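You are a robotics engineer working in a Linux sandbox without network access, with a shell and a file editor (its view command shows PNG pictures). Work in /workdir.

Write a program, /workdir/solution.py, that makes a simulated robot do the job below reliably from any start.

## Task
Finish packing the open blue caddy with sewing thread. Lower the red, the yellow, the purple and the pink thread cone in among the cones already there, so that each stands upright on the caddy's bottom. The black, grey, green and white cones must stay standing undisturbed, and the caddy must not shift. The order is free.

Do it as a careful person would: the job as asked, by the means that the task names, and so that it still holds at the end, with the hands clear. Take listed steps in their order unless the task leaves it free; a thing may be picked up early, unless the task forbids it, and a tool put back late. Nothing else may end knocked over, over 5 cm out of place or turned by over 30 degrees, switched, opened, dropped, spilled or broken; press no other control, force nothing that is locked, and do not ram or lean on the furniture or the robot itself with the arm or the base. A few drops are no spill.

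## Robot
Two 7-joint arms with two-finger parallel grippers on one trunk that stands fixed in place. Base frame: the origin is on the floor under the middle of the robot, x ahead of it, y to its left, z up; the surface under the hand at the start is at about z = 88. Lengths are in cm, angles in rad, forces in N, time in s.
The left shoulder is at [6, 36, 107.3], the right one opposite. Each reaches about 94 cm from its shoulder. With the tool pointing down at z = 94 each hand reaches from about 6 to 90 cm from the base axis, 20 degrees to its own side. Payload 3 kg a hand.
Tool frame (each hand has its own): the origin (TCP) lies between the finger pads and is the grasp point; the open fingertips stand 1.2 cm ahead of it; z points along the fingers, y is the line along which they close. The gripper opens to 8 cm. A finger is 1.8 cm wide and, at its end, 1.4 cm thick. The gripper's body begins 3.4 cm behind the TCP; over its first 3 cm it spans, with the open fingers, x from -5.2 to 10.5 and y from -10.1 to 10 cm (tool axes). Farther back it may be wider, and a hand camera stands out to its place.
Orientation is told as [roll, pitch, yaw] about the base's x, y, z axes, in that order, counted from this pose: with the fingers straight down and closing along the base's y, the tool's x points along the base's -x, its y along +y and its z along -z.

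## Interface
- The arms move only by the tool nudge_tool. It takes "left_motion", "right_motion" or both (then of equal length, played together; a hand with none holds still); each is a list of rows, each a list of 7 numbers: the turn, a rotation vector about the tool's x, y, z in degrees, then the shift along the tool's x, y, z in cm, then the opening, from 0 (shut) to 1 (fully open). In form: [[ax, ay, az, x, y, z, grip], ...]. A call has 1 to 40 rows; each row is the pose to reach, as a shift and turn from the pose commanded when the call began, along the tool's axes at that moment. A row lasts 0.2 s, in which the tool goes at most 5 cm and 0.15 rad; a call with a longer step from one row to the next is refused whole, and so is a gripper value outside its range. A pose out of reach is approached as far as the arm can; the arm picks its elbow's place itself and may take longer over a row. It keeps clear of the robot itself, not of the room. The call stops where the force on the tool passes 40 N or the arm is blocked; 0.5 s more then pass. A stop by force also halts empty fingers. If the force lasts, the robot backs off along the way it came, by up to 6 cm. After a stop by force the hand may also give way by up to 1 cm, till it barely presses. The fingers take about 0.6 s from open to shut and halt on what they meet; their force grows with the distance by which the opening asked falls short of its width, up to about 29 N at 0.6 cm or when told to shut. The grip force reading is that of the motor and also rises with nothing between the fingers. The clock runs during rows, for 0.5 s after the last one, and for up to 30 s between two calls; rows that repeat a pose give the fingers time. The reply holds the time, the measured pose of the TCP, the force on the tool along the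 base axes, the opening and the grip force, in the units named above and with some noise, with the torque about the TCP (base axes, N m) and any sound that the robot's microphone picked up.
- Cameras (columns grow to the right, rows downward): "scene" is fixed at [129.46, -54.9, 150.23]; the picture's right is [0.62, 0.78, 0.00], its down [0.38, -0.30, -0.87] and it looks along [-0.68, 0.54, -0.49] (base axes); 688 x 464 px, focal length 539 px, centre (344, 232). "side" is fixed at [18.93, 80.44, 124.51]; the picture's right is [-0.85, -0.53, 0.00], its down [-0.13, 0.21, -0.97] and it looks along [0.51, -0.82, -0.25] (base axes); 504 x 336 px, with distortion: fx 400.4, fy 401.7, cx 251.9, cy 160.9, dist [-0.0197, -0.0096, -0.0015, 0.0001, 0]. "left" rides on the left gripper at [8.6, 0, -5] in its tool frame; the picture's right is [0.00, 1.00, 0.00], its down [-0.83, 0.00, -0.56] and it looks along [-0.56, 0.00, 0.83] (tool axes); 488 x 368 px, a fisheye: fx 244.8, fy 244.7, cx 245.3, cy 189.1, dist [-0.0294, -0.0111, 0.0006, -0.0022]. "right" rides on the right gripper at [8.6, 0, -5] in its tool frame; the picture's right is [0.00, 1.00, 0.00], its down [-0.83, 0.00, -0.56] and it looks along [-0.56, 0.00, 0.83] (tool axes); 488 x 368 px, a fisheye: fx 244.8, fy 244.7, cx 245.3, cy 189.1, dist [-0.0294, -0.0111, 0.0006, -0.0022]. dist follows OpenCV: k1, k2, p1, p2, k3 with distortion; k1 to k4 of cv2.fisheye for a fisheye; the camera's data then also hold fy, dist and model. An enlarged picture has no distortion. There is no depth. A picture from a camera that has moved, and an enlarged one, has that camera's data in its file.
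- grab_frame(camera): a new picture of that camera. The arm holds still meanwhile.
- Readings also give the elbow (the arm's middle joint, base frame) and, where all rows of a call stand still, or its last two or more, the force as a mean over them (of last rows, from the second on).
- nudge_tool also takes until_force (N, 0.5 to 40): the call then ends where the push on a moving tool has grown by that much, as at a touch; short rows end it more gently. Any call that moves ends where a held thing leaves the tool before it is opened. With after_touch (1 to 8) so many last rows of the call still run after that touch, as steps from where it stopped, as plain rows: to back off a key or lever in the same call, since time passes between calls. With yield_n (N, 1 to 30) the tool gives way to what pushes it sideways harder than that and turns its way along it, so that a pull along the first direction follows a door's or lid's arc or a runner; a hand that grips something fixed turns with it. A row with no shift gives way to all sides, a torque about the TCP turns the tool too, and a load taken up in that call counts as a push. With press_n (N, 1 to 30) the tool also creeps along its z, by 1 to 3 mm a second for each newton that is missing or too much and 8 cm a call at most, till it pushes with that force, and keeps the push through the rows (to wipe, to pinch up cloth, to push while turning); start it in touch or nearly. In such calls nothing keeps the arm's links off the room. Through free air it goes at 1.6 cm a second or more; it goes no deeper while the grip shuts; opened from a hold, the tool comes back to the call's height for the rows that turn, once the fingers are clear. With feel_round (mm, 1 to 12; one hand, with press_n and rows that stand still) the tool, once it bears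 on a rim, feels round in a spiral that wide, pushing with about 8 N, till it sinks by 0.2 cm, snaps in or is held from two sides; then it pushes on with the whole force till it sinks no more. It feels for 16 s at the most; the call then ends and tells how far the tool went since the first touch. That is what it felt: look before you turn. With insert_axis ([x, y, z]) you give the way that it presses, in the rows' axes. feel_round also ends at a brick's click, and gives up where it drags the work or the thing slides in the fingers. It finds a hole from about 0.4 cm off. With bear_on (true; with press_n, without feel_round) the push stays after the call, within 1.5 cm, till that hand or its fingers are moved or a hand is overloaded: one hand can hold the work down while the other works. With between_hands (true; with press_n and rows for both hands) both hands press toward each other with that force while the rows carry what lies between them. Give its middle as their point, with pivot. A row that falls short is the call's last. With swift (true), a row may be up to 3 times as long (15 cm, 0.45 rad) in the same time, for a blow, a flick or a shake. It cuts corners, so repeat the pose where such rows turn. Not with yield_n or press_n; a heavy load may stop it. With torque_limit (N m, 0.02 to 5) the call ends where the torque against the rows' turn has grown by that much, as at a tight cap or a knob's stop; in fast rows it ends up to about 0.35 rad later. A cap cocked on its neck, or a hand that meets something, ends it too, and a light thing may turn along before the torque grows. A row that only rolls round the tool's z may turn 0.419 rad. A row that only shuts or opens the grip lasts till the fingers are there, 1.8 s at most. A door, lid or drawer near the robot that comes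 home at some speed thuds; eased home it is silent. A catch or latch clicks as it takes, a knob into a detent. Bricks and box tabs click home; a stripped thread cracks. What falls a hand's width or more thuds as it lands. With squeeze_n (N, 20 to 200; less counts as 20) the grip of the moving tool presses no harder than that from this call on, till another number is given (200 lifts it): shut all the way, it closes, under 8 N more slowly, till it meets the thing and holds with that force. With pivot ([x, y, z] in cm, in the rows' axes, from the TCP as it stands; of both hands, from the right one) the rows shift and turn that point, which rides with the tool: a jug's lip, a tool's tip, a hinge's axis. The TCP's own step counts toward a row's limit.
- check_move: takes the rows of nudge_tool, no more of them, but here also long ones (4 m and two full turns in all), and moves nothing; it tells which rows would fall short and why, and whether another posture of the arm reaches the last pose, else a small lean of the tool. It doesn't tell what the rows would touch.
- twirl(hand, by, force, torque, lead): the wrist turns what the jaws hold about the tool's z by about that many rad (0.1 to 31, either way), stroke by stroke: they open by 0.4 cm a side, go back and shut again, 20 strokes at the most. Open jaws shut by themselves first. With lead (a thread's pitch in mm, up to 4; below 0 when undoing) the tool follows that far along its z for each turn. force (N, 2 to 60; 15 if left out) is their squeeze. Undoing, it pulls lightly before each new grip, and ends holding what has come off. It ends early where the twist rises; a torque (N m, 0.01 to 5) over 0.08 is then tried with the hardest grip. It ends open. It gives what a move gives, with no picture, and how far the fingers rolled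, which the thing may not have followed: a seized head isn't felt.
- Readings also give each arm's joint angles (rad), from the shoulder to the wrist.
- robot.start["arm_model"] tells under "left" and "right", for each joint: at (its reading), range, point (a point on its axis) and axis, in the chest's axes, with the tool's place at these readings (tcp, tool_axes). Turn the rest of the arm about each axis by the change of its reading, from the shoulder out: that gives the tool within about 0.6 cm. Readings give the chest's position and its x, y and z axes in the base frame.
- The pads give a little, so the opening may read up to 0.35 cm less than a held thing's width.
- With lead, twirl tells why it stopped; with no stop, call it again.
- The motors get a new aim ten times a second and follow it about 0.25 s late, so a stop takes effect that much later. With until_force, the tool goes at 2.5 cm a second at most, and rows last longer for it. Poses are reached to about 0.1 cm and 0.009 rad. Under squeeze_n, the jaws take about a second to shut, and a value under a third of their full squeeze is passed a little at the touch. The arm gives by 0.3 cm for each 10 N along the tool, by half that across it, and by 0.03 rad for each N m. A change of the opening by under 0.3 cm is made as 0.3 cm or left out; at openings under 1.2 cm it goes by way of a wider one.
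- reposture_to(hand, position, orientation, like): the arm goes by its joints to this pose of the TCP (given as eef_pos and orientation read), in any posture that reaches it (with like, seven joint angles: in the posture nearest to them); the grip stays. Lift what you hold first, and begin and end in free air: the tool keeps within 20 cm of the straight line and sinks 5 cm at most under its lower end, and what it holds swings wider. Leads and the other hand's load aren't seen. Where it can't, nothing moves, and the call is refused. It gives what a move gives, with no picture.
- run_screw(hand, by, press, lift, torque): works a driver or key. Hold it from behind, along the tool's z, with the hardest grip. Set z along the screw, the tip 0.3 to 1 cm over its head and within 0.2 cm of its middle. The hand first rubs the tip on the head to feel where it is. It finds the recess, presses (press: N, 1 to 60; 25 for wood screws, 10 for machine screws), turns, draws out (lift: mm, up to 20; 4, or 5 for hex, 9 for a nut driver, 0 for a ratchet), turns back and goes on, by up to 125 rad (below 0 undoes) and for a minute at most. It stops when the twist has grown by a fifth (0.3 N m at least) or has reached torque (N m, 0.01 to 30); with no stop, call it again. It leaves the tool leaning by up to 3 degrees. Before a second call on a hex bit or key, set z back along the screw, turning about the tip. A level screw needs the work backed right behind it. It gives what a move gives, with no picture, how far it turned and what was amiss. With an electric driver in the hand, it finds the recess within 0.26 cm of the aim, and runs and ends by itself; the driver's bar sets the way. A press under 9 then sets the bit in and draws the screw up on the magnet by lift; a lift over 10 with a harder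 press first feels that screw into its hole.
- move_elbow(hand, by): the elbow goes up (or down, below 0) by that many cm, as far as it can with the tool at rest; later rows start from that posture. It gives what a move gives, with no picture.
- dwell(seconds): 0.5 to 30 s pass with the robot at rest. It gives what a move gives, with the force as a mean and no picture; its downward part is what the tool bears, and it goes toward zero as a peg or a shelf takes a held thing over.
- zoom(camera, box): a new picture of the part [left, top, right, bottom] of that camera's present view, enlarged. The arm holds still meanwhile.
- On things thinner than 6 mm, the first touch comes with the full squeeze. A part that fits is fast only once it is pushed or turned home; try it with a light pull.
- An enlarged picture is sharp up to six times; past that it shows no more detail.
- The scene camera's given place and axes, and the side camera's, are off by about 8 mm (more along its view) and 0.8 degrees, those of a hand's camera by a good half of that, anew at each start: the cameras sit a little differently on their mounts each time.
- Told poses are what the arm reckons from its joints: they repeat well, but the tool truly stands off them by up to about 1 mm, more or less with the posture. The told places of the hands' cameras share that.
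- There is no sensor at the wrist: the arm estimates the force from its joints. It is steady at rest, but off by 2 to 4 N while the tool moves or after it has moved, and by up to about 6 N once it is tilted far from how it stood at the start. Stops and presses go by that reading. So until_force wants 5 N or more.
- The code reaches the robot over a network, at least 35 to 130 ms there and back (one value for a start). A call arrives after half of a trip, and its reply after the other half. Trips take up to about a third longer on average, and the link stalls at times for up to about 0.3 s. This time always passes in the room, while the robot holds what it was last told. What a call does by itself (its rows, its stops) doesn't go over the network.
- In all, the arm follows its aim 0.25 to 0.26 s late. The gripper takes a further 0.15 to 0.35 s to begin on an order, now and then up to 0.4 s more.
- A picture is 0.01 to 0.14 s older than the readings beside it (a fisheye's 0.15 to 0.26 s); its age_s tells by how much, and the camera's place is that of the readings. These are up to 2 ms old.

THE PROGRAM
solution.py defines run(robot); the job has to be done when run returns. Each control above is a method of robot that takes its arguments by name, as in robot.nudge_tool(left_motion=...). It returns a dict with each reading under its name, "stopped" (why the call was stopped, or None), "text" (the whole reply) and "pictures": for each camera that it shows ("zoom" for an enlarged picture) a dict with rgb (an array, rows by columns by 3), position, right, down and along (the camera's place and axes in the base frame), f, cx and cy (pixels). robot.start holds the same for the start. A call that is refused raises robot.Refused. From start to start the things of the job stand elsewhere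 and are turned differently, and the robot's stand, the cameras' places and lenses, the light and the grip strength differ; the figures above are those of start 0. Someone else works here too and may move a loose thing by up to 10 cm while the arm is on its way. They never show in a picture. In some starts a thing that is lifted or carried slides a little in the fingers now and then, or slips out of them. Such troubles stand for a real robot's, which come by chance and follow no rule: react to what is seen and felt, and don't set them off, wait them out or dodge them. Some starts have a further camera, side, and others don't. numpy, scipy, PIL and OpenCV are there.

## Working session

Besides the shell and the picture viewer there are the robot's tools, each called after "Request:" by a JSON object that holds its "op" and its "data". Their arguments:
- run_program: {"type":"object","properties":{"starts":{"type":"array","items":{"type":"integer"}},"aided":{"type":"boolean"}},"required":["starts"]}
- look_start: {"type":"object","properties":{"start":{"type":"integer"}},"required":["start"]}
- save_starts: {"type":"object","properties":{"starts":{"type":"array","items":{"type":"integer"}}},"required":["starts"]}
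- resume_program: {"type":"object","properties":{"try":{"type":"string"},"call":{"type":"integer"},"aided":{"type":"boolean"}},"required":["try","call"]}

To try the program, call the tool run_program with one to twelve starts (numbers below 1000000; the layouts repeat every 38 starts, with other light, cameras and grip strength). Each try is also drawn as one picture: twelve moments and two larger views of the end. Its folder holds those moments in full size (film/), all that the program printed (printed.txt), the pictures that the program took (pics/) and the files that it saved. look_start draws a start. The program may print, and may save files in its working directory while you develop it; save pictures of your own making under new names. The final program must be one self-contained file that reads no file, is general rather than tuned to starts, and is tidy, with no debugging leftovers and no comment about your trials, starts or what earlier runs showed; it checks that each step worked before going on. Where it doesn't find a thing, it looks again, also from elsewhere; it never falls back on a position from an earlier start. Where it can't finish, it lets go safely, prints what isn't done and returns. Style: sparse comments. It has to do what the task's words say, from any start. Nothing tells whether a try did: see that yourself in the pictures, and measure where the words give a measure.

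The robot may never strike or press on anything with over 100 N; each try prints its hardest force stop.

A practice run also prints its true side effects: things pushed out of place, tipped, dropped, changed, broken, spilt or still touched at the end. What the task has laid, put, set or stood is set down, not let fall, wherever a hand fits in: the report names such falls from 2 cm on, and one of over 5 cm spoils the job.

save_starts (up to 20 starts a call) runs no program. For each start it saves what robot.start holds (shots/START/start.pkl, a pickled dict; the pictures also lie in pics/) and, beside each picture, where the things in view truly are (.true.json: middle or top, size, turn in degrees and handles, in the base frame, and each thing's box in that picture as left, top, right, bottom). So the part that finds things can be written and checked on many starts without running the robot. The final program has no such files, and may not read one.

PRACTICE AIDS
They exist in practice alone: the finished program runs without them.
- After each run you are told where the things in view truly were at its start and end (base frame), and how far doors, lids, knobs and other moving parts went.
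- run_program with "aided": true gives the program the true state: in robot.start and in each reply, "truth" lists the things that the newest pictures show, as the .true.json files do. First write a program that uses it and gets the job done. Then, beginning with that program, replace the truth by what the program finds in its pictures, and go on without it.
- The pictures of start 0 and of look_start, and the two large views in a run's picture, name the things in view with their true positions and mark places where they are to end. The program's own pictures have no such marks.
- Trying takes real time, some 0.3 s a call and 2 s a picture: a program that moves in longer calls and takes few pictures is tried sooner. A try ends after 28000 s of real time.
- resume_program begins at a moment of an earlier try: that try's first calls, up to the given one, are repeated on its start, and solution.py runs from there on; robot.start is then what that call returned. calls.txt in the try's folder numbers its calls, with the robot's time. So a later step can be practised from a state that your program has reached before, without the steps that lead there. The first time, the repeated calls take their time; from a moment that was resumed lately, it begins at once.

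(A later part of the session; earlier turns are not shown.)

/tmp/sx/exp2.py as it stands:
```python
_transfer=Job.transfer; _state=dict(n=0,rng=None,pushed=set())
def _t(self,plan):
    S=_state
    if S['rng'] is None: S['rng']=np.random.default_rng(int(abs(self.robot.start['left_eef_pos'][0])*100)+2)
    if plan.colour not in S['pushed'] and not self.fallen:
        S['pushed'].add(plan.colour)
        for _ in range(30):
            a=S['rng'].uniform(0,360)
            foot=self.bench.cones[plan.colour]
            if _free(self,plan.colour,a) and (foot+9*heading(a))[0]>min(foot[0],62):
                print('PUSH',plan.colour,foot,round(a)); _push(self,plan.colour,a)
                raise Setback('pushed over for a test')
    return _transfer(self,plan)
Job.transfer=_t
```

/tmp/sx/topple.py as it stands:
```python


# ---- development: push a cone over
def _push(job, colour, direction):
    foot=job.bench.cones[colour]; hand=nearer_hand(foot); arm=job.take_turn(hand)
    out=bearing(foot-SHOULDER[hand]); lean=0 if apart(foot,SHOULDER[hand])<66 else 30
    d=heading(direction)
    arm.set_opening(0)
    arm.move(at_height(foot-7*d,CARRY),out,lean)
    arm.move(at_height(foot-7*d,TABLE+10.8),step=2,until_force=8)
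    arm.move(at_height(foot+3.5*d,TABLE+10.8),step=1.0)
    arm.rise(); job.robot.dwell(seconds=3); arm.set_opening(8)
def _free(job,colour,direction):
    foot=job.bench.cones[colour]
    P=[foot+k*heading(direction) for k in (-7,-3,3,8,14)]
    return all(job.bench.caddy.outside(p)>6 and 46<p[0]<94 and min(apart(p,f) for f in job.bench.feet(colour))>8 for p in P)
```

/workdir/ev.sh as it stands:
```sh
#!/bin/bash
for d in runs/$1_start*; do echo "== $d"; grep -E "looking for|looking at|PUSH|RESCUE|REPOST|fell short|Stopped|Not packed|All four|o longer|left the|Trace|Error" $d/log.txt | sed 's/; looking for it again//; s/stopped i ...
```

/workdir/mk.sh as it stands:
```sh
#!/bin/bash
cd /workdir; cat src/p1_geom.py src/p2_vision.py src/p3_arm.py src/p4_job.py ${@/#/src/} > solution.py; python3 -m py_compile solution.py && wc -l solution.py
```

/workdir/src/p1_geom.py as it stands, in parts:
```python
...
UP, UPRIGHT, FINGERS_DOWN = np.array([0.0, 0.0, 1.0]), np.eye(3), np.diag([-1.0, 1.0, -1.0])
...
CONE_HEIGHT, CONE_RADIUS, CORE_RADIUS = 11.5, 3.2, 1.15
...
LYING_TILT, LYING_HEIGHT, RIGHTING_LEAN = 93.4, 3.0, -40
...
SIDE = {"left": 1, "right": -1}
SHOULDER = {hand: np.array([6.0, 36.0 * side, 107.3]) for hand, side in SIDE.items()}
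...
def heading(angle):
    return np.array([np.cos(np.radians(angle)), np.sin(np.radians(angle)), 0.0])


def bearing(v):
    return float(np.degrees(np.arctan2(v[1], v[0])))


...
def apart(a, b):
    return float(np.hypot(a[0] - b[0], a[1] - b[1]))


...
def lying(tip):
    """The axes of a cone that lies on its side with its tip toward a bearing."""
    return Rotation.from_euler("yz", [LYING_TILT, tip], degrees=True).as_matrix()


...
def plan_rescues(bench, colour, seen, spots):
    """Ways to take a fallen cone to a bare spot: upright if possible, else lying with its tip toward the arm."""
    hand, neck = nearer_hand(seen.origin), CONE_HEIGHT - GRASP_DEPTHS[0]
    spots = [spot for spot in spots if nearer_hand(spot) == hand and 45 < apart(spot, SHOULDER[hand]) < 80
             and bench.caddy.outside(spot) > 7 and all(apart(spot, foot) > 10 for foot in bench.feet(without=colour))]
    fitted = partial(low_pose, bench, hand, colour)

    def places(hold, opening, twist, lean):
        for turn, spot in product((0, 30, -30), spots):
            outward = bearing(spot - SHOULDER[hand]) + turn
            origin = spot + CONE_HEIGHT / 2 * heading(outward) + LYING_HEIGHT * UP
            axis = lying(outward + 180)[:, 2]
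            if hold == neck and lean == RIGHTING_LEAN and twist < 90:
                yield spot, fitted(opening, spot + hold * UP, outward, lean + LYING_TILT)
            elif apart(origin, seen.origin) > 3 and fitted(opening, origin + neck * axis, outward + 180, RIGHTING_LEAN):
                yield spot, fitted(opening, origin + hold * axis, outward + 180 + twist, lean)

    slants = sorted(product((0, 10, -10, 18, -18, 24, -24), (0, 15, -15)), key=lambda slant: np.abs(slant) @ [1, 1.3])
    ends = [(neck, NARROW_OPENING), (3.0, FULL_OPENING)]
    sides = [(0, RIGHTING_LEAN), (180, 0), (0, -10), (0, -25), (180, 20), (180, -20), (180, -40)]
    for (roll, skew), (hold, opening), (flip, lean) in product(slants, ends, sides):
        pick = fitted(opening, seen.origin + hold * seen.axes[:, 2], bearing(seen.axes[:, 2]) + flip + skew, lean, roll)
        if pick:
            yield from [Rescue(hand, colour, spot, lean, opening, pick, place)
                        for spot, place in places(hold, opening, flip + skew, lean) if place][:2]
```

Request:
{"op": "resume_program", "data": {"try": "020_start81", "call": 176, "aided": true}}

```text
start 81: the program ran to its end; ended at 585 s after 96 calls; force stops 0; side effects: none; picture: runs/021_start81/film.png
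truly, at the start (base frame, cm): thread cone middle [58.4, 39.2, 93.7], turned 51.0 degrees; room caddy top [84.9, -2.0, 88.3], turned -90.0 degrees; thread cone middle [91.2, 30.6, 93.7], turned -43.0 degrees; thread cone middle [60.8, -24.6, 93.7], turned 137.0 degrees; thread cone middle [83.4, -48.7, 93.7], turned 85.0 degrees; thread cone middle [91.4, 8.5, 94.1], turned 180.0 degrees; thread cone middle [91.4, -12.5, 94.1], turned -180.0 degrees; thread cone middle [78.4, 8.5, 94.1], turned 180.0 degrees; thread cone middle [78.4, -12.5, 94.1], turned 180.0 degrees; laundry list pad middle [68.0, -48.0, 88.4], turned -86.0 degrees; film sleeve middle [75.0, 45.0, 88.0], its own corners [[85.0, 58.0, 88.0], [65.0, 58.0, 88.0], [65.0, 32.0, 88.0], [85.0, 32.0, 88.0]], 100% lying open; room caddy middle [84.9, -2.0, 93.0], turned -90.0 degrees
truly, at the end (base frame, cm): thread cone middle [84.8, 3.7, 94.1], turned 40.0 degrees; room caddy top [84.9, -2.0, 88.3], turned -90.0 degrees; thread cone middle [79.3, -2.3, 94.1], turned -139.0 degrees; thread cone middle [84.6, -8.3, 94.1], turned 137.0 degrees; thread cone middle [90.0, -2.5, 94.1], turned 97.0 degrees; thread cone middle [91.4, 8.5, 94.1], turned -180.0 degrees; thread cone middle [91.4, -12.5, 94.1], turned -180.0 degrees; thread cone middle [78.4, 8.5, 94.1], turned -180.0 degrees; thread cone middle [78.4, -12.5, 94.1], turned -180.0 degrees; laundry list pad middle [68.0, -48.0, 88.4], turned -86.0 degrees; film sleeve middle [75.0, 45.0, 88.0], its own corners [[85.0, 58.0, 88.0], [65.0, 58.0, 88.0], [65.0, 32.0, 88.0], [85.0, 32.0, 88.0]], 100% lying open
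truly, parts that move: bag sealer timer dial turns from -80 (shut) to 80 (open) degrees: -80 at the start, -80 to -80 on the way, -80 at the end; bag sealer arm turns from 0 (shut) to 18 (open) degrees: -0 at the start, -0 to -0 on the way, -0 at the end; tickets drawer slides from 0 (shut) to 390 (open) mm: 0 at the start, 0 to 0 on the way, 0 at the end; ticket printer power switch turns from 0 (shut) to 24 (open) degrees: -0 at the start, -0 to -0 on the way, -0 at the end; ticket printer print key slides from 0 (shut) to 3 (open) mm: -0 at the start, -0 to -0 on the way, -0 at the end; ticket printer lid turns from 0 (shut) to 95 (open) degrees: -0 at the start, -0 to -0 on the way, -0 at the end
```

```bash
cd /workdir && grep -n -A60 "^RESCUE" runs/021_start81/log.txt | head -64 | cut -c1-200
```

```text
31:RESCUE left yellow [91.05 33.87 91.  ] 98 pick -82 0 18 6.6 place [58.79 20.92 90.46] -16 0
32-  417.3 l tcp[ 51.97  41.98 123.99] err0.03 y-18 l12 r0 op6.58 f[0.8, -1.3, 0.2]   J[ 0.42 -0.48 -0.47  2.12 -0.15  1.26 -0.3 ]
33-  421.0 l tcp[ 88.25  42.76 112.51] err0.03 y-82 l0 r18 op6.58 f[1.3, -2.5, -0.1] rel[  2.05  -3.06 -21.91] cone[90.3, 39.7, 90.6] tilt94  J[ 0.11  0.89 -0.44  0.72  0.35  1.27 -1.61]
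34-  427.7 l tcp[89.75 42.92 97.86] err0.07 y-82 l0 r18 op6.58 f[0.7, -2.2, 1.2] rel[ 0.55 -3.22 -7.26] cone[90.3, 39.7, 90.6] tilt94  J[ 0.13  0.97 -0.39  0.96  0.36  0.96 -1.64]
35-   look 11 confirm_rescue
36-   fit confirm yellow [90.97 34.12 91.  ] moved0.26 m1.00
37-  431.7 l tcp[89.69 43.14 90.91] err0.04 y-82 l0 r18 op6.58 f[2.0, -2.7, -0.1] rel[ 0.61 -3.44 -0.31] cone[90.3, 39.7, 90.6] tilt94  J[ 0.14  1.05 -0.4   1.    0.41  0.84 -1.67]
38-  433.5 l tcp[89.7  43.15 90.9 ] err0.03 y-82 l0 r18 op4.85 f[1.9, -2.6, -0.3] rel[ 0.7  -3.55 -0.3 ] cone[90.4, 39.6, 90.6] tilt94  J[ 0.14  1.05 -0.4   1.    0.41  0.84 -1.67]
39-  437.7 l tcp[ 88.19  42.73 112.47] err0.07 y-82 l0 r18 op4.85 f[1.8, -2.0, -1.9] rel[ 0.71 -3.53 -0.27] cone[88.9, 39.2, 112.2] tilt94  J[ 0.1   0.88 -0.4   0.73  0.31  1.26 -1.59]
40-  441.9 l tcp[ 58.74  20.93 112.4 ] err0.11 y-16 l0 r0 op4.85 f[0.9, 0.0, -2.2] rel[ 3.36 -0.93 -0.4 ] cone[62.1, 20.0, 112.0] tilt93  J[ 0.86 -0.04 -0.58  1.97 -0.02  1.21  0.02]
41-  450.5 l tcp[58.82 20.94 93.42] err0.05 y-16 l0 r0 op4.85 f[0.3, 0.1, -0.4] rel[ 3.38 -0.94 -0.42] cone[62.2, 20.0, 93.0] tilt93  J[ 0.89  0.23 -0.62  2.21  0.2   0.75 -0.14]
42-  453.7 l tcp[58.75 20.95 91.07] err2.11 y-16 l0 r0 op4.85 f[1.5, -0.2, 0.0] rel[ 3.45 -0.95 -0.37] cone[62.2, 20.0, 90.7] tilt93 stopped in row 13 (left hand): the force on the tool changed by as 
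43-  455.1 l tcp[58.75 20.95 91.06] err0.01 y-16 l0 r0 op5.26 f[1.2, -0.5, -0.2] rel[ 3.45 -1.25 -0.46] cone[62.2, 19.7, 90.6] tilt93  J[ 0.87  0.28 -0.59  2.22  0.24  0.7  -0.17]
44-  456.4 l tcp[58.75 20.95 91.07] err0.00 y-16 l0 r0 op5.66 f[1.2, -0.3, -0.3] rel[ 3.45 -1.25 -0.47] cone[62.2, 19.7, 90.6] tilt93  J[ 0.87  0.28 -0.59  2.22  0.24  0.7  -0.17]
45-  457.6 l tcp[58.75 20.95 91.07] err0.00 y-16 l0 r0 op6.55 f[1.2, -0.4, -0.2] rel[ 3.45 -1.25 -0.47] cone[62.2, 19.7, 90.6] tilt93  J[ 0.87  0.28 -0.59  2.22  0.24  0.7  -0.17]
46-  461.6 l tcp[ 58.83  20.9  111.5 ] err0.09 y-16 l0 r0 op6.55 f[1.1, -0.2, -0.3] rel[  3.37  -1.2  -20.9 ] cone[62.2, 19.7, 90.6] tilt93  J[ 0.88 -0.03 -0.59  1.99 -0.02  1.18  0.01]
47-  462.8 l tcp[ 58.83  20.9  111.49] err0.07 y-16 l0 r0 op7.97 f[1.0, -0.4, -0.2] rel[  3.37  -1.2  -20.89] cone[62.2, 19.7, 90.6] tilt93  J[ 0.88 -0.03 -0.59  1.99 -0.02  1.18  0.01]
48-  464.4 l tcp[ 56.87  21.49 116.99] err0.06 y-16 l0 r0 op7.97 f[1.8, -0.3, 0.1]   J[ 0.87 -0.12 -0.56  1.93 -0.07  1.32  0.05]
49-   look 12 look_at_<genexpr>
50-  469.4 l tcp[ 68.51  10.15 116.13] err0.11 y-103 l-15 r0 op7.97 f[2.6, -1.0, 0.4]   J[ 0.81  0.48 -0.48  1.23 -0.04  1.52 -1.43]
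51-  473.2 l tcp[ 80.11  -1.13 115.31] err0.10 y-191 l-30 r0 op7.97 f[1.1, -2.8, -0.1] rel[  4.69   4.83 -21.21] cone[84.8, 3.7, 94.1] tilt0  J[ 0.6   0.67 -0.17  1.06 -0.05  0.91 -2.82]
52-   look 13 look_at_look_into_caddy
53-   fit contents blue [84.87 -1.99 88.  ] moved0.06 m0.79
54-   INSPECT set() [('grey', array([ 91.34, -12.63])), ('pink', array([89.88, -2.57])), ('white', array([ 78.29, -12.57])), ('green', array([78.39,  8.43])), ('purple', array([84.61, -8.4 ])), ('blac
55-   CHECK every row is in reach
56:RESCUE left yellow [67.43 18.07 91.  ] 163 pick -197 -40 0 6.6 place [62.  20.  97.1] -16 53.400000000000006
57-  475.1 l tcp[ 80.09  -1.14 115.33] err0.05 y-191 l-30 r0 op6.55 f[0.8, -3.0, -0.1] rel[  4.71   4.84 -21.23] cone[84.8, 3.7, 94.1] tilt0  J[ 0.6   0.67 -0.17  1.06 -0.05  0.91 -2.82]
58-  478.1 l tcp[ 58.83  20.73 112.5 ] err0.08 y-197 l-40 r0 op6.55 f[1.9, -4.1, 0.6] rel[  3.37  -1.03 -21.9 ] cone[62.2, 19.7, 90.6] tilt93  J[ 0.57 -0.28 -0.31  2.5  -0.23  0.21 -3.  ]
59-  484.9 l tcp[58.78 20.74 97.5 ] err0.05 y-197 l-40 r0 op6.55 f[1.7, -4.7, 2.1] rel[ 3.42 -1.04 -6.9 ] cone[62.2, 19.7, 90.6] tilt93  J[ 0.69  0.08 -0.52  2.58 -0.48 -0.23 -2.75]
60-   look 14 confirm_rescue
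61-   fit confirm yellow [67.54 17.96 91.  ] moved0.16 m1.00
62-  488.9 l tcp[58.88 20.64 90.46] err0.02 y-197 l-40 r0 op6.55 f[0.8, -3.8, 1.5] rel[ 3.32 -0.94  0.14] cone[62.2, 19.7, 90.6] tilt93  J[ 0.73  0.33 -0.57  2.56 -0.49 -0.46 -2.66]
63-  490.6 l tcp[58.87 20.64 90.45] err0.01 y-197 l-40 r0 op4.87 f[0.7, -3.9, 1.7] rel[ 3.33 -0.94  0.15] cone[62.2, 19.7, 90.6] tilt93  J[ 0.73  0.34 -0.57  2.56 -0.49 -0.46 -2.66]
64-  492.9 l tcp[58.76 20.68 99.67] err12.83 y-197 l-40 r0 op4.87 f[2.2, -4.4, -0.1] rel[ 3.34 -0.98  0.23] cone[62.1, 19.7, 99.9] tilt93 the arm fell short J[ 0.64  0.02 -0.49  2.56 -0.65 -0.17 -2.61
65-  497.1 l tcp[ 60.47  20.28 106.14] err0.12 y-107 l7 r0 op4.87 f[1.1, 0.4, -0.9] rel[ 0.63  2.32 -2.34] cone[61.1, 22.6, 103.8] tilt46  J[ 0.48  0.07 -0.23  2.    0.15  1.08 -1.69]
66-  501.4 l tcp[ 62.05  19.97 112.47] err0.07 y-16 l53 r0 op4.87 f[1.6, -6.3, 0.7] rel[ 0.05 -0.07 -3.37] cone[62.1, 19.9, 109.1] tilt1  J[ 0.33 -0.12  0.09  2.44  0.78 -0.14 -0.68]
67-  504.2 l tcp[ 62.02  19.91 106.8 ] err6.70 y-16 l53 r0 op2.69 f[1.1, -6.3, 2.1] rel[  0.18  -0.41 -13.  ] cone[62.2, 19.5, 93.8] tilt2 stopped in row 8 (left hand): the held thing left the tool; t
68-  505.6 l tcp[ 62.01  19.91 106.8 ] err0.01 y-16 l53 r0 op5.69 f[1.6, -6.5, 2.4] rel[  0.09  -0.61 -13.1 ] cone[62.1, 19.3, 93.7] tilt0  J[ 1.13 -0.02 -0.82  2.55  0.12 -0.33 -0.11]
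69-yellow: the cone slipped out; looking for it again
70-  509.3 l tcp[ 61.99  19.93 111.48] err0.04 y-16 l53 r0 op5.69 f[1.3, -6.5, 1.5] rel[  0.11  -0.63 -17.78] cone[62.1, 19.3, 93.7] tilt0  J[ 0.66 -0.1  -0.21  2.44  0.87 -0.2  -0.78]
71-  510.5 l tcp[ 61.99  19.93 111.48] err0.03 y-16 l53 r0 op7.99 f[1.2, -6.7, 1.6] rel[  0.11  -0.63 -17.78] cone[62.1, 19.3, 93.7] tilt0  J[ 0.66 -0.1  -0.21  2.44  0.87 -0.2  -0.77]
72-  514.0 l tcp[ 56.88  21.49 117.01] err0.10 y-16 l0 r0 op7.99 f[0.5, -0.8, -1.5]   J[-0.21 -0.12  0.46  1.94  0.05  1.31 -0.04]
73-   look 15 look_at_<genexpr>
74-  518.1 l tcp[ 68.48  10.16 116.1 ] err0.10 y-103 l-15 r0 op7.99 f[1.4, 0.0, -0.2]   J[ 0.03  0.5   0.63  1.22 -0.53  1.6  -1.18]
75-  521.9 l tcp[ 80.03  -1.12 115.34] err0.03 y-191 l-30 r0 op7.99 f[0.5, -2.8, 0.9] rel[  4.77   4.82 -21.24] cone[84.8, 3.7, 94.1] tilt0  J[ 0.06  0.79  0.77  1.03 -0.81  1.05 -2.54]
76-   look 16 look_at_look_into_caddy
77-   fit contents blue [84.91 -2.   88.  ] moved0.06 m0.95
78-   INSPECT set() [('pink', array([89.88, -2.57])), ('grey', array([ 91.34, -12.63])), ('white', array([ 78.29, -12.57])), ('green', array([78.39,  8.43])), ('purple', array([84.61, -8.4 ])), ('blac
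79-PLAN left yellow [61.99 19.32 88.  ] [79.14 -2.22 88.4 ] score0.63 lean15 depth2.4 (-17, 8.0, -28, 5.7)
80-  526.6 l tcp[ 70.99   9.12 113.87] err0.07 y-104 l-8 r0 op7.99 f[1.2, -0.6, -1.0] rel[  7.41  -0.62 -19.77] cone[78.4, 8.5, 94.1] tilt0  J[ 0.01  0.61  0.65  1.13 -0.47  1.55 -1.21]
81-  530.4 l tcp[ 61.95  19.26 112.54] err0.08 y-17 l15 r0 op7.99 f[1.9, -2.6, 0.5] rel[  0.15   0.04 -18.84] cone[62.1, 19.3, 93.7] tilt0  J[-0.27 -0.07  0.55  2.08  0.05  0.86 -0.03]
82-   CHECK every row is in reach
83-  535.5 l tcp[ 61.94  19.33 102.3 ] err0.05 y-17 l15 r0 op7.99 f[0.4, -2.6, 0.5] rel[ 0.16 -0.03 -8.6 ] cone[62.1, 19.3, 93.7] tilt0  J[-0.25  0.06  0.54  2.22 -0.05  0.61  0.03]
84-   look 17 confirm_grasp
85-   fit confirm yellow [61.94 19.33 88.  ] moved0.05 m1.00
86-  537.2 l tcp[ 61.96  19.31 100.61] err0.05 y-17 l15 r0 op7.99 f[0.6, -1.5, -0.2] rel[ 0.14 -0.01 -6.91] cone[62.1, 19.3, 93.7] tilt0  J[-0.24  0.09  0.53  2.24 -0.08  0.57  0.05]
87-   look 18 confirm_grasp
88-   fit confirm yellow [61.91 19.32 88.  ] moved0.03 m1.00
89-  538.9 l tcp[61.88 19.32 98.86] err0.04 y-17 l15 r0 op7.99 f[0.8, -1.8, 1.0] rel[ 0.22 -0.02 -5.16] cone[62.1, 19.3, 93.7] tilt0  J[-0.24  0.12  0.53  2.25 -0.11  0.53  0.08]
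90-   look 19 confirm_grasp
91-   fit confirm yellow [61.95 19.31 88.  ] moved0.04 m1.00
92-  540.7 l tcp[61.96 19.29 97.07] err0.04 y-17 l15 r0 op7.99 f[0.9, -1.8, 0.0] rel[ 0.14  0.01 -3.37] cone[62.1, 19.3, 93.7] tilt0  J[-0.29  0.16  0.58  2.26 -0.18  0.49  0.12]
93-   look 20 confirm_grasp
94-   fit confirm yellow [61.92 19.33 88.  ] moved0.04 m1.00
```

View /workdir/runs/021_start81/film.png

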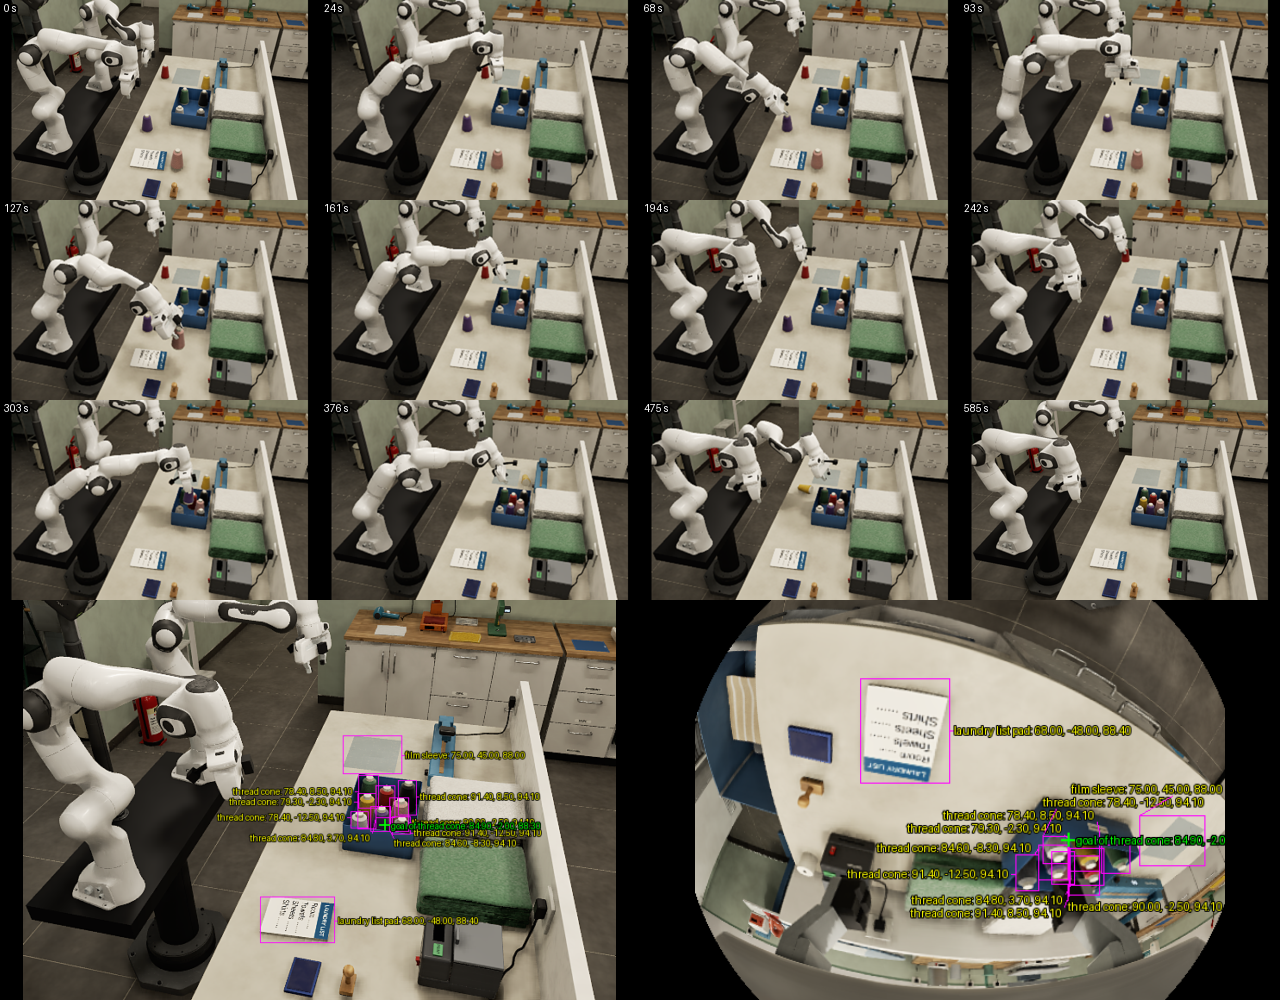

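```bash
cd /workdir && python3 - <<'E'
p='src/p1_geom.py'; s=open(p).read()
a=s.index("        for turn, spot in product((0, 30, -30), spots):"); b=s.index("    slants = sorted(")
s=s[:a]+'''        for turn, spot in product(SIDE[hand] * np.array([40, 70, 0, -35]), spots):
            outward = bearing(spot - SHOULDER[hand])
            tip = outward + 180 + turn
            origin, axis = spot - CONE_HEIGHT / 2 * heading(tip) + LYING_HEIGHT * UP, lying(tip)[:, 2]
            if hold == neck and lean == RIGHTING_LEAN and twist < 90:
                yield spot, fitted(opening, spot + hold * UP, outward - turn, lean + LYING_TILT)
            elif apart(origin, seen.origin) > 3 and fitted(opening, origin + neck * axis, tip, RIGHTING_LEAN):
                yield spot, fitted(opening, origin + hold * axis, tip + twist, lean)

'''+s[b:]
open(p,'w').write(s)
E
python3 tres.py src | head -1; ./mk.sh dev.py topple.py exp2.py
```

```text
323 [('none', 13), (('move', 0, 0), 95), (('move', 0, 15), 5), (('move', 10, 0), 18), (('move', 18, 0), 6), (('move', 18, 15), 2), (('move', 24, 0), 4), (('move', 24, 15), 2), (('up', 0, 0), 174), (('up', 0, 15), 3), (('up', 10, 0), 1)]
1163 solution.py
```

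Request:
{"op": "run_program", "data": {"starts": [66,67,69,72,73,75], "aided": true}}

```text
start 66: the program ran to its end; ended at 723 s after 296 calls; force stops 0; side effects: none; picture: runs/022_start66/film.png
truly, at the start (base frame, cm): thread cone middle [74.8, 26.0, 93.7], turned -44.0 degrees; room caddy top [81.8, 3.0, 88.3], turned -90.0 degrees; thread cone middle [85.9, 30.6, 93.7], turned -84.0 degrees; thread cone middle [86.3, -24.4, 93.7], turned -130.0 degrees; thread cone middle [98.3, -39.1, 93.7], turned 178.0 degrees; thread cone middle [88.3, 13.5, 94.1], turned 180.0 degrees; thread cone middle [88.3, -7.5, 94.1], turned 180.0 degrees; thread cone middle [75.3, 13.5, 94.1], turned 180.0 degrees; thread cone middle [75.3, -7.5, 94.1], turned 180.0 degrees; laundry list pad middle [68.0, -43.0, 88.4], turned -86.0 degrees; film sleeve middle [75.0, 50.0, 88.0], its own corners [[85.0, 63.0, 88.0], [65.0, 63.0, 88.0], [65.0, 37.0, 88.0], [85.0, 37.0, 88.0]], 100% lying open; room caddy middle [81.8, 3.0, 93.0], turned -90.0 degrees
truly, at the end (base frame, cm): thread cone middle [87.4, 3.1, 94.1], turned -28.0 degrees; room caddy top [81.8, 3.0, 88.3], turned -90.0 degrees; thread cone middle [81.1, 8.7, 94.1], turned 6.0 degrees; thread cone middle [81.9, -2.8, 94.1], turned 24.0 degrees; thread cone middle [75.9, 2.8, 94.1], turned 179.0 degrees; thread cone middle [88.3, 13.5, 94.1], turned 180.0 degrees; thread cone middle [88.3, -7.5, 94.1], turned 180.0 degrees; thread cone middle [75.3, 13.5, 94.1], turned 180.0 degrees; thread cone middle [75.3, -7.5, 94.1], turned 180.0 degrees; laundry list pad middle [68.0, -43.0, 88.4], turned -86.0 degrees; film sleeve middle [75.0, 50.0, 88.0], its own corners [[85.0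, 63.0, 88.0], [65.0, 63.0, 88.0], [65.0, 37.0, 88.0], [85.0, 37.0, 88.0]], 100% lying open
truly, parts that move: bag sealer timer dial turns from -80 (shut) to 80 (open) degrees: -80 at the start, -80 to -80 on the way, -80 at the end; bag sealer arm turns from 0 (shut) to 18 (open) degrees: -0 at the start, -0 to -0 on the way, -0 at the end; tickets drawer slides from 0 (shut) to 390 (open) mm: 0 at the start, 0 to 0 on the way, 0 at the end; ticket printer power switch turns from 0 (shut) to 24 (open) degrees: -0 at the start, -0 to -0 on the way, -0 at the end; ticket printer print key slides from 0 (shut) to 3 (open) mm: -0 at the start, -0 to -0 on the way, -0 at the end; ticket printer lid turns from 0 (shut) to 95 (open) degrees: -0 at the start, -0 to -0 on the way, -0 at the end

start 67: the program ran to its end; ended at 857 s after 336 calls; force stops 0; side effects: none; picture: runs/022_start67/film.png
truly, at the start (base frame, cm): thread cone middle [55.9, 16.0, 93.7], turned -141.0 degrees; room caddy top [75.0, -13.9, 88.3], turned -90.0 degrees; thread cone middle [75.8, 23.7, 93.7], turned -5.0 degrees; thread cone middle [73.4, -40.8, 93.7], turned 107.0 degrees; thread cone middle [89.5, -49.3, 93.7], turned -156.0 degrees; thread cone middle [81.5, -3.4, 94.1], turned 180.0 degrees; thread cone middle [81.5, -24.4, 94.1], turned 180.0 degrees; thread cone middle [68.5, -3.4, 94.1], turned 180.0 degrees; thread cone middle [68.5, -24.4, 94.1], turned 180.0 degrees; film sleeve middle [75.0, 40.0, 88.0], its own corners [[85.0, 53.0, 88.0], [65.0, 53.0, 88.0], [65.0, 27.0, 88.0], [85.0, 27.0, 88.0]], 100% lying open; room caddy middle [75.0, -13.9, 93.0], turned -90.0 degrees; laundry list pad middle [68.0, -53.0, 88.4], turned -86.0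 degrees
truly, at the end (base frame, cm): thread cone middle [69.3, -13.7, 94.1], turned 75.0 degrees; room caddy top [75.0, -13.9, 88.3], turned -90.0 degrees; thread cone middle [75.2, -8.2, 94.1], turned 6.0 degrees; thread cone middle [80.7, -14.1, 94.1], turned 95.0 degrees; thread cone middle [74.8, -19.6, 94.1], turned 103.0 degrees; thread cone middle [81.5, -3.4, 94.1], turned 180.0 degrees; thread cone middle [81.5, -24.4, 94.1], turned 180.0 degrees; thread cone middle [68.5, -3.4, 94.1], turned 180.0 degrees; thread cone middle [68.5, -24.4, 94.1], turned 180.0 degrees; laundry list pad middle [68.0, -53.0, 88.4], turned -86.0 degrees; film sleeve middle [75.0, 40.0, 88.0], its own corners [[85.0, 53.0, 88.0], [65.0, 53.0, 88.0], [65.0, 27.0, 88.0], [85.0, 27.0, 88.0]], 100% lying open
truly, parts that move: tickets drawer slides from 0 (shut) to 390 (open) mm: 0 at the start, 0 to 0 on the way, 0 at the end; bag sealer timer dial turns from -80 (shut) to 80 (open) degrees: -80 at the start, -80 to -80 on the way, -80 at the end; bag sealer arm turns from 0 (shut) to 18 (open) degrees: -0 at the start, -0 to -0 on the way, -0 at the end; folding board left flap turns from 0 (shut) to 165 (open) degrees: -0 at the start, -0 to -0 on the way, -0 at the end; ticket printer power switch turns from 0 (shut) to 24 (open) degrees: -0 at the start, -0 to -0 on the way, -0 at the end; ticket printer print key slides from 0 (shut) to 3 (open) mm: -0 at the start, -0 to -0 on the way, -0 at the end; ticket printer lid turns from 0 (shut) to 95 (open) degrees: -0 at the start, -0 to -0 on the way, -0 at the end

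start 69: the program ran to its end; ended at 330 s after 127 calls; force stops 0; side effects: none; picture: runs/022_start69/film.png
truly, at the start (base frame, cm): thread cone middle [62.5, 7.6, 93.7], turned -26.0 degrees; thread cone middle [94.5, 35.4, 93.7], turned 104.0 degrees; thread cone middle [65.8, -8.1, 93.7], turned -107.0 degrees; thread cone middle [85.7, -29.7, 93.7], turned 113.0 degrees; thread cone middle [91.4, 8.5, 94.1], turned 180.0 degrees; thread cone middle [91.4, -12.5, 94.1], turned 180.0 degrees; thread cone middle [78.4, 8.5, 94.1], turned 180.0 degrees; thread cone middle [78.4, -12.5, 94.1], turned 180.0 degrees; laundry list pad middle [73.0, -48.0, 88.4], turned -86.0 degrees; film sleeve middle [80.0, 45.0, 88.0], its own corners [[90.0, 58.0, 88.0], [70.0, 58.0, 88.0], [70.0, 32.0, 88.0], [90.0, 32.0, 88.0]], 100% lying open; room caddy middle [84.9, -2.0, 93.0], turned -90.0 degrees
truly, at the end (base frame, cm): thread cone middle [70.7, 0.6, 90.1], turned -173.0 degrees; room caddy top [84.9, -2.0, 88.3], turned -90.0 degrees; thread cone middle [84.9, 3.1, 94.1], turned 71.0 degrees; thread cone middle [90.2, -2.4, 94.1], turned -131.0 degrees; thread cone middle [79.1, -2.2, 94.1], turned 133.0 degrees; thread cone middle [91.4, 8.5, 94.1], turned 180.0 degrees; thread cone middle [91.4, -12.5, 94.1], turned 180.0 degrees; thread cone middle [78.4, 8.5, 94.1], turned 180.0 degrees; thread cone middle [78.4, -12.5, 94.1], turned 180.0 degrees; laundry list pad middle [73.0, -48.0, 88.4], turned -86.0 degrees
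truly, parts that move: bag sealer timer dial turns from -80 (shut) to 80 (open) degrees: -80 at the start, -80 to -80 on the way, -80 at the end; tickets drawer slides from 0 (shut) to 390 (open) mm: 0 at the start, 0 to 0 on the way, 0 at the end; bag sealer arm turns from 0 (shut) to 18 (open) degrees: -0 at the start, -0 to -0 on the way, -0 at the end; ticket printer power switch turns from 0 (shut) to 24 (open) degrees: -0 at the start, -0 to -0 on the way, -0 at the end; ticket printer print key slides from 0 (shut) to 3 (open) mm: -0 at the start, -0 to -0 on the way, -0 at the end

start 72: the program ran to its end; ended at 974 s after 385 calls; force stops 0; side effects: none; picture: runs/022_start72/film.png
truly, at the start (base frame, cm): thread cone middle [54.9, 24.1, 93.7], turned 17.0 degrees; room caddy top [67.4, -2.0, 88.3], turned -90.0 degrees; thread cone middle [89.1, 40.3, 93.7], turned 96.0 degrees; thread cone middle [63.6, -35.5, 93.7], turned -37.0 degrees; thread cone middle [90.0, -18.9, 93.7], turned -143.0 degrees; thread cone middle [73.9, 8.5, 94.1], turned 180.0 degrees; thread cone middle [73.9, -12.5, 94.1], turned 180.0 degrees; thread cone middle [60.9, 8.5, 94.1], turned 180.0 degrees; thread cone middle [60.9, -12.5, 94.1], turned 180.0 degrees; room caddy middle [67.4, -2.0, 93.0], turned -90.0 degrees; laundry list pad middle [68.0, -48.0, 88.4], turned -86.0 degrees
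truly, at the end (base frame, cm): thread cone middle [67.3, 3.1, 94.1], turned 15.0 degrees; room caddy top [67.4, -2.0, 88.3], turned -90.0 degrees; thread cone middle [62.2, -4.0, 94.1], turned 67.0 degrees; thread cone middle [59.3, -29.0, 90.7], turned -76.0 degrees; thread cone middle [72.4, -4.2, 94.1], turned 19.0 degrees; thread cone middle [73.9, 8.5, 94.1], turned 180.0 degrees; thread cone middle [73.9, -12.5, 94.1], turned 180.0 degrees; thread cone middle [60.9, 8.5, 94.1], turned 180.0 degrees; thread cone middle [60.9, -12.5, 94.1], turned 180.0 degrees; laundry list pad middle [68.0, -48.0, 88.4], turned -86.0 degrees; film sleeve middle [75.0, 45.0, 88.0], its own corners [[85.0, 58.0, 88.0], [65.0, 58.0, 88.0], [65.0, 32.0, 88.0], [85.0, 32.0, 88.0]], 100% lying open
truly, parts that move: tickets drawer slides from 0 (shut) to 390 (open) mm: 0 at the start, 0 to 0 on the way, 0 at the end; ticket printer print key slides from 0 (shut) to 3 (open) mm: -0 at the start, -0 to -0 on the way, -0 at the end; ticket printer lid turns from 0 (shut) to 95 (open) degrees: -0 at the start, -0 to -0 on the way, -0 at the end; ticket printer power switch turns from 0 (shut) to 24 (open) degrees: -0 at the start, -0 to -0 on the way, -0 at the end; bag sealer arm turns from 0 (shut) to 18 (open) degrees: -0 at the start, -0 to -0 on the way, -0 at the end; bag sealer timer dial turns from -80 (shut) to 80 (open) degrees: -80 at the start, -80 to -80 on the way, -80 at the end

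start 73: the program ran to its end; ended at 910 s after 381 calls; force stops 0; side effects: none; picture: runs/022_start73/film.png
truly, at the start (base frame, cm): thread cone middle [59.4, 23.6, 93.7], turned 75.0 degrees; room caddy top [84.4, -2.0, 88.3], turned -90.0 degrees; thread cone middle [90.8, 33.5, 93.7], turned 48.0 degrees; thread cone middle [61.3, -9.4, 93.7], turned 48.0 degrees; thread cone middle [89.9, -43.6, 93.7], turned -43.0 degrees; thread cone middle [90.9, 8.5, 94.1], turned 180.0 degrees; thread cone middle [90.9, -12.5, 94.1], turned 180.0 degrees; thread cone middle [77.9, 8.5, 94.1], turned 180.0 degrees; thread cone middle [77.9, -12.5, 94.1], turned 180.0 degrees; laundry list pad middle [68.0, -48.0, 88.4], turned -86.0 degrees; film sleeve middle [75.0, 45.0, 88.0], its own corners [[85.0, 58.0, 88.0], [65.0, 58.0, 88.0], [65.0, 32.0, 88.0], [85.0, 32.0, 88.0]], 100% lying open; room caddy middle [84.4, -2.0, 93.0], turned -90.0 degrees; bag sealer timer dial middle [96.8, 30.0, 91.2], turned to -80.0 degrees (shut -80.0, open 80.0)
truly, at the end (base frame, cm): thread cone middle [84.4, 3.7, 94.1], turned 67.0 degrees; room caddy top [84.4, -2.0, 88.3], turned -90.0 degrees; thread cone middle [78.6, -1.9, 94.1], turned 32.0 degrees; thread cone middle [89.8, -2.4, 94.1], turned 141.0 degrees; thread cone middle [84.4, -7.9, 94.1], turned -85.0 degrees; thread cone middle [90.9, 8.5, 94.1], turned 180.0 degrees; thread cone middle [90.9, -12.5, 94.1], turned 180.0 degrees; thread cone middle [77.9, 8.5, 94.1], turned 180.0 degrees; thread cone middle [77.9, -12.5, 94.1], turned 180.0 degrees; laundry list pad middle [68.0, -48.0, 88.4], turned -86.0 degrees; film sleeve middle [75.0, 45.0, 88.0], its own corners [[85.0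, 58.0, 88.0], [65.0, 58.0, 88.0], [65.0, 32.0, 88.0], [85.0, 32.0, 88.0]], 100% lying open
truly, parts that move: bag sealer timer dial turns from -80 (shut) to 80 (open) degrees: -80 at the start, -80 to -80 on the way, -80 at the end; bag sealer arm turns from 0 (shut) to 18 (open) degrees: -0 at the start, -0 to -0 on the way, -0 at the end; tickets drawer slides from 0 (shut) to 390 (open) mm: 0 at the start, 0 to 0 on the way, 0 at the end; ticket printer power switch turns from 0 (shut) to 24 (open) degrees: -0 at the start, -0 to -0 on the way, -0 at the end; ticket printer print key slides from 0 (shut) to 3 (open) mm: -0 at the start, -0 to -0 on the way, -0 at the end; ticket printer lid turns from 0 (shut) to 95 (open) degrees: -0 at the start, -0 to -0 on the way, -0 at the end

start 75: the program ran to its end; ended at 723 s after 293 calls; force stops 0; side effects: film sleeve was pushed out of place; picture: runs/022_start75/film.png
truly, at the start (base frame, cm): thread cone middle [55.8, 41.4, 93.7], turned 133.0 degrees; room caddy top [63.8, -2.0, 88.3], turned -90.0 degrees; thread cone middle [86.3, 24.5, 93.7], turned 50.0 degrees; thread cone middle [64.3, -30.1, 93.7], turned -121.0 degrees; thread cone middle [76.5, -23.2, 93.7], turned -99.0 degrees; thread cone middle [70.3, 8.5, 94.1], turned 180.0 degrees; thread cone middle [70.3, -12.5, 94.1], turned 180.0 degrees; thread cone middle [57.3, 8.5, 94.1], turned 180.0 degrees; thread cone middle [57.3, -12.5, 94.1], turned 180.0 degrees; film sleeve middle [75.0, 45.0, 88.0], its own corners [[85.0, 58.0, 88.0], [65.0, 58.0, 88.0], [65.0, 32.0, 88.0], [85.0, 32.0, 88.0]], 100% lying open; room caddy middle [63.8, -2.0, 93.0], turned -90.0 degrees; laundry list pad middle [68.0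, -48.0, 88.4], turned -86.0 degrees; bag sealer timer dial middle [96.8, 30.0, 91.2], turned to -80.0 degrees (shut -80.0, open 80.0)
truly, at the end (base frame, cm): thread cone middle [63.7, 3.8, 94.1], turned 43.0 degrees; room caddy top [63.8, -2.0, 88.3], turned -90.0 degrees; thread cone middle [57.8, -1.9, 94.1], turned -89.0 degrees; thread cone middle [63.9, -7.8, 94.1], turned -61.0 degrees; thread cone middle [69.6, -2.0, 94.1], turned -53.0 degrees; thread cone middle [70.3, 8.5, 94.1], turned 180.0 degrees; thread cone middle [70.3, -12.5, 94.1], turned 180.0 degrees; thread cone middle [57.3, 8.5, 94.1], turned 180.0 degrees; thread cone middle [57.3, -12.5, 94.1], turned 180.0 degrees; film sleeve middle [63.0, 43.1, 88.9], its own corners [[69.3, 54.3, 88.0], [50.8, 46.7, 88.0], [57.6, 36.9, 88.7], [68.2, 36.5, 88.0]], 57% lying open; laundry list pad middle [68.0, -48.2, 88.4], turned -87.0 degrees
truly, parts that move: bag sealer timer dial turns from -80 (shut) to 80 (open) degrees: -80 at the start, -80 to -80 on the way, -80 at the end; tickets drawer slides from 0 (shut) to 390 (open) mm: 0 at the start, 0 to 0 on the way, 0 at the end; ticket printer power switch turns from 0 (shut) to 24 (open) degrees: -0 at the start, -0 to -0 on the way, -0 at the end; bag sealer arm turns from 0 (shut) to 18 (open) degrees: -0 at the start, -0 to -0 on the way, -0 at the end; ticket printer print key slides from 0 (shut) to 3 (open) mm: -0 at the start, -0 to -0 on the way, -0 at the end
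```

```bash
cd /workdir && ./ev.sh 022 170
```

```text
== runs/022_start66
      1 PUSH purple [ 86.31 -24.55  88.  ] 242
      1 purple: pushed over for a test
      1 RESCUE right purple [ 84.48 -26.82  91.  ] -121 pick 59 0 0 6.6 place [ 59.05 -22.44  90.46] -28 0
      1   189.4 r tcp[ 79.75 -34.69  95.64] err16.86 y59 l-0 r-0 op0.0 f[-2.4, 0.0, 0.3] rel[ 1.75  2.69 -4.94] cone[81.5, -32.0, 90.7] tilt93 row 5 (right hand): the held thing 
      1 purple: the cone slipped out
      1 RESCUE right purple [ 84.5 -27.2  91. ] -124 pick 56 0 0 6.6 place [ 59.05 -22.44  90.46] -28 0
      1 RESCUE right purple [ 67.35 -26.71  91.  ] 153 pick 153 -40 0 6.6 place [ 62.  -24.   97.1] 52 53.400000000000006
      1   295.6 r tcp[ 62.01 -24.06 112.51] err0.06 y52 l53 r0 op3.9 f[-1.5, -0.4, -0.2] rel[  0.29   0.56 -18.81] cone[62.3, -23.5, 93.7] tilt0 row 23 (right hand): the held thi
      1 purple: the cone slipped out
      1 PUSH yellow [85.91 30.48 88.  ] 166
      1 yellow: pushed over for a test
      1 RESCUE left yellow [82.67 30.41 91.  ] 176 pick -184 -40 0 6.6 place [61.  23.  97.1] -53 53.400000000000006
      1   429.2 l tcp[ 73.61  31.   112.54] err0.07 y-184 l-40 r0 op4.02 f[-1.4, -0.4, -0.8] rel[ -1.31  -6.8  -21.84] cone[72.3, 24.2, 90.7] tilt93 row 18 (left hand): the held 
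      1 yellow: the cone slipped out
      1 RESCUE left yellow [76.28 28.3  91.  ] -134 pick 46 -20 0 8.0 place [61.24 33.61 90.82] 36 -20
      1 RESCUE left yellow [63.74 35.21 91.  ] -145 pick -145 -40 0 6.6 place [61.  23.  97.1] -53 53.400000000000006
      1 yellow: the cone is not where it was
      1 All four cones stand in the caddy.
== runs/022_start67
      1 PUSH red [55.64 16.   88.  ] 82
      1 red: pushed over for a test
      1 RESCUE left red [56.98 19.   91.  ] 66 pick -114 0 0 6.6 place [56.84 42.46 90.46] 50 0
      1 RESCUE left red [62.33 49.38 91.  ] -129 pick -129 -40 0 6.6 place [59.  45.  97.1] -30 53.400000000000006
      1 PUSH yellow [75.51 23.71 88.  ] 335
      1   231.5 l tcp[78.84 22.09 99.82] err1.04 y-10 l31 r-0 op0.0 f[0.4, -2.4, 16.3] rel[ 0.56 -0.19 -5.42] cone[79.4, 21.9, 94.4] tilt36 the arm fell short J[-0.04  0.48  0.24
      1   233.7 l tcp[ 78.88  22.15 110.56] err0.94 y-10 l30 r-0 op0.0 f[-0.9, -1.3, 0.3] rel[ -3.18   1.35 -16.86] cone[75.7, 23.5, 93.7] tilt0 the arm fell short J[-0.08  0.35 
      1 yellow: pushed over for a test
      1 red: the cone is not where it was
      1 PUSH purple [ 73.31 -40.87  88.  ] 307
      1 purple: pushed over for a test
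      1 RESCUE right purple [ 78.97 -40.51  91.  ] -54 pick -54 -10 0 8.0 place [ 61.04 -39.85  90.82] 138 -10
      1 RESCUE right purple [ 63.23 -41.65  91.  ] 137 pick 137 -40 0 6.6 place [ 59.  -38.   97.1] 38 53.400000000000006
      1 PUSH pink [ 89.21 -48.95  88.  ] 230
      1 pink: pushed over for a test
      1 RESCUE right pink [ 87.4  -51.82  91.  ] -129 pick 51 0 0 6.6 place [52.71 -5.48 90.46] -9 0
      1 RESCUE right pink [61.73 -6.86 91.  ] 171 pick 171 -40 0 6.6 place [ 59.  -38.   97.1] 38 53.400000000000006
      1 All four cones stand in the caddy.
== runs/022_start69
      1 PUSH red [62.51  7.68 88.  ] 278
      1 red: pushed over for a test
      1 Stopped: no grasp fits
      1 Not packed: red
== runs/022_start72
      1 PUSH pink [ 89.88 -18.9   88.  ] 275
      1 pink: pushed over for a test
      1 RESCUE right pink [ 90.18 -22.82  91.  ] -82 pick 98 0 -18 6.6 place [ 80.98 -35.82  90.46] -72 0
      1 RESCUE right pink [ 84.03 -44.53  91.  ] 107 pick 107 -40 0 6.6 place [ 82.  -39.   97.1] 38 53.400000000000006
      1 PUSH purple [ 63.55 -35.55  88.  ] 311
      1 purple: pushed over for a test
      1 RESCUE right purple [ 65.15 -37.81  91.  ] -44 pick 136 -20 0 6.6 place [ 53.61 -30.32  90.46] 44 -20
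      1 purple: the hand met something on its way down; looking at everything again
      1 RESCUE right purple [ 65.86 -38.91  91.  ] -41 pick 139 -40 0 6.6 place [ 55.69 -29.44  90.46] 8 -40
      1 purple: the hand met something on its way down; looking at everything again
      1   412.4 l tcp[ 66.58   1.21 116.12] err3.69 y-153 l-13 r0 op7.99 f[1.5, 0.0, 0.8]  the arm fell short J[ 2.85 -0.93 -1.6   1.29 -1.18  1.69 -1.67]
      1 REPOSTURE left [ 51.97  42.02 123.98] [ 0.44 -0.48 -0.48  2.12 -0.15  1.26 -0.29] None
      1 RESCUE right purple [ 65.95 -39.03  91.  ] -41 pick 139 0 0 8.0 place [ 61.73 -28.64  90.82] 8 0
      1 RESCUE right purple [ 64.04 -28.19  91.  ] -176 pick 4 0 0 6.6 place [ 71.69 -28.38  90.46] 7 0
      1 RESCUE right purple [ 80.83 -27.35  91.  ] -174 pick 6 0 0 6.6 place [ 55.69 -29.44  90.46] 8 0
      1 RESCUE right purple [ 64.53 -28.13  91.  ] -173 pick 7 0 0 6.6 place [ 71.69 -28.38  90.46] 7 0
      1 RESCUE right purple [ 80.69 -27.36  91.  ] -174 pick 6 0 0 6.6 place [ 55.69 -29.44  90.46] 8 0
      1 REPOSTURE right [ 51.99 -42.   123.95] [ 0.39 -0.47 -0.45  2.12 -0.13  1.25 -0.31] None
      1 pink: the arm cannot take that posture
      1 Not packed: purple
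== runs/022_start73
      1 PUSH purple [61.34 -9.41 88.  ] 287
      1 purple: pushed over for a test
      1 RESCUE right purple [ 62.89 -12.76  91.  ] -71 pick 109 20 -10 6.6 place [ 61.21 -27.18  90.46] -33 20
      1 RESCUE right purple [ 68.7  -32.47  91.  ] 146 pick 146 -40 0 6.6 place [ 64.  -29.   97.1] 47 53.400000000000006
      1 PUSH pink [ 89.78 -43.32  88.  ] 98
      1 pink: pushed over for a test
      1 RESCUE right pink [ 89.29 -40.49  91.  ] 91 pick -89 20 10 8.0 place [ 66.31 -30.51  90.82] -33 20
      1 RESCUE right pink [ 68.74 -32.36  91.  ] 147 pick 147 -40 0 6.6 place [ 64.  -29.   97.1] 47 53.400000000000006
      1 PUSH red [59.42 23.57 88.  ] 357
      1 red: pushed over for a test
      1 RESCUE left red [62.62 22.24 91.  ] -18 pick -198 0 0 6.6 place [55.71  3.49 90.46] 9 0
      1 RESCUE left red [64.71  4.79 91.  ] -171 pick -171 -40 0 6.6 place [59.   4.  97.1] -71 53.400000000000006
      1 PUSH yellow [90.89 33.45 88.  ] 269
      1 yellow: pushed over for a test
      1 RESCUE left yellow [91.58 29.54 91.  ] -90 pick -90 -10 24 8.0 place [61.72  4.43 90.82] -171 -10
      1 RESCUE left yellow [65.08  4.61 91.  ] -171 pick -171 -40 0 6.6 place [59.   4.  97.1] -71 53.400000000000006
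      1 All four cones stand in the caddy.
== runs/022_start75
      1 PUSH red [55.85 41.3  88.  ] 44
      1 red: pushed over for a test
      1 RESCUE left red [58.53 42.98 91.  ] 31 pick 31 -40 0 6.6 place [66.  23.  97.1] -52 53.400000000000006
      1 PUSH yellow [86.43 24.37 88.  ] 62
      1 yellow: pushed over for a test
      1 RESCUE left yellow [87.11 27.4  91.  ] 74 pick -106 -20 10 6.6 place [57.13 48.24 90.46] 56 -20
      1 RESCUE left yellow [62.77 55.07 91.  ] -126 pick -126 -40 0 6.6 place [66.  23.  97.1] -52 53.400000000000006
      1 PUSH purple [ 64.26 -30.29  88.  ] 307
      1 purple: pushed over for a test
      1 RESCUE right purple [ 71.41 -29.31  91.  ] -61 pick 119 0 0 6.6 place [ 78.42 -32.89  90.46] -39 0
      1 RESCUE right purple [ 85.56 -38.47  91.  ] 142 pick 142 -40 0 6.6 place [ 81.  -35.   97.1] 41 53.400000000000006
      1 All four cones stand in the caddy.
```

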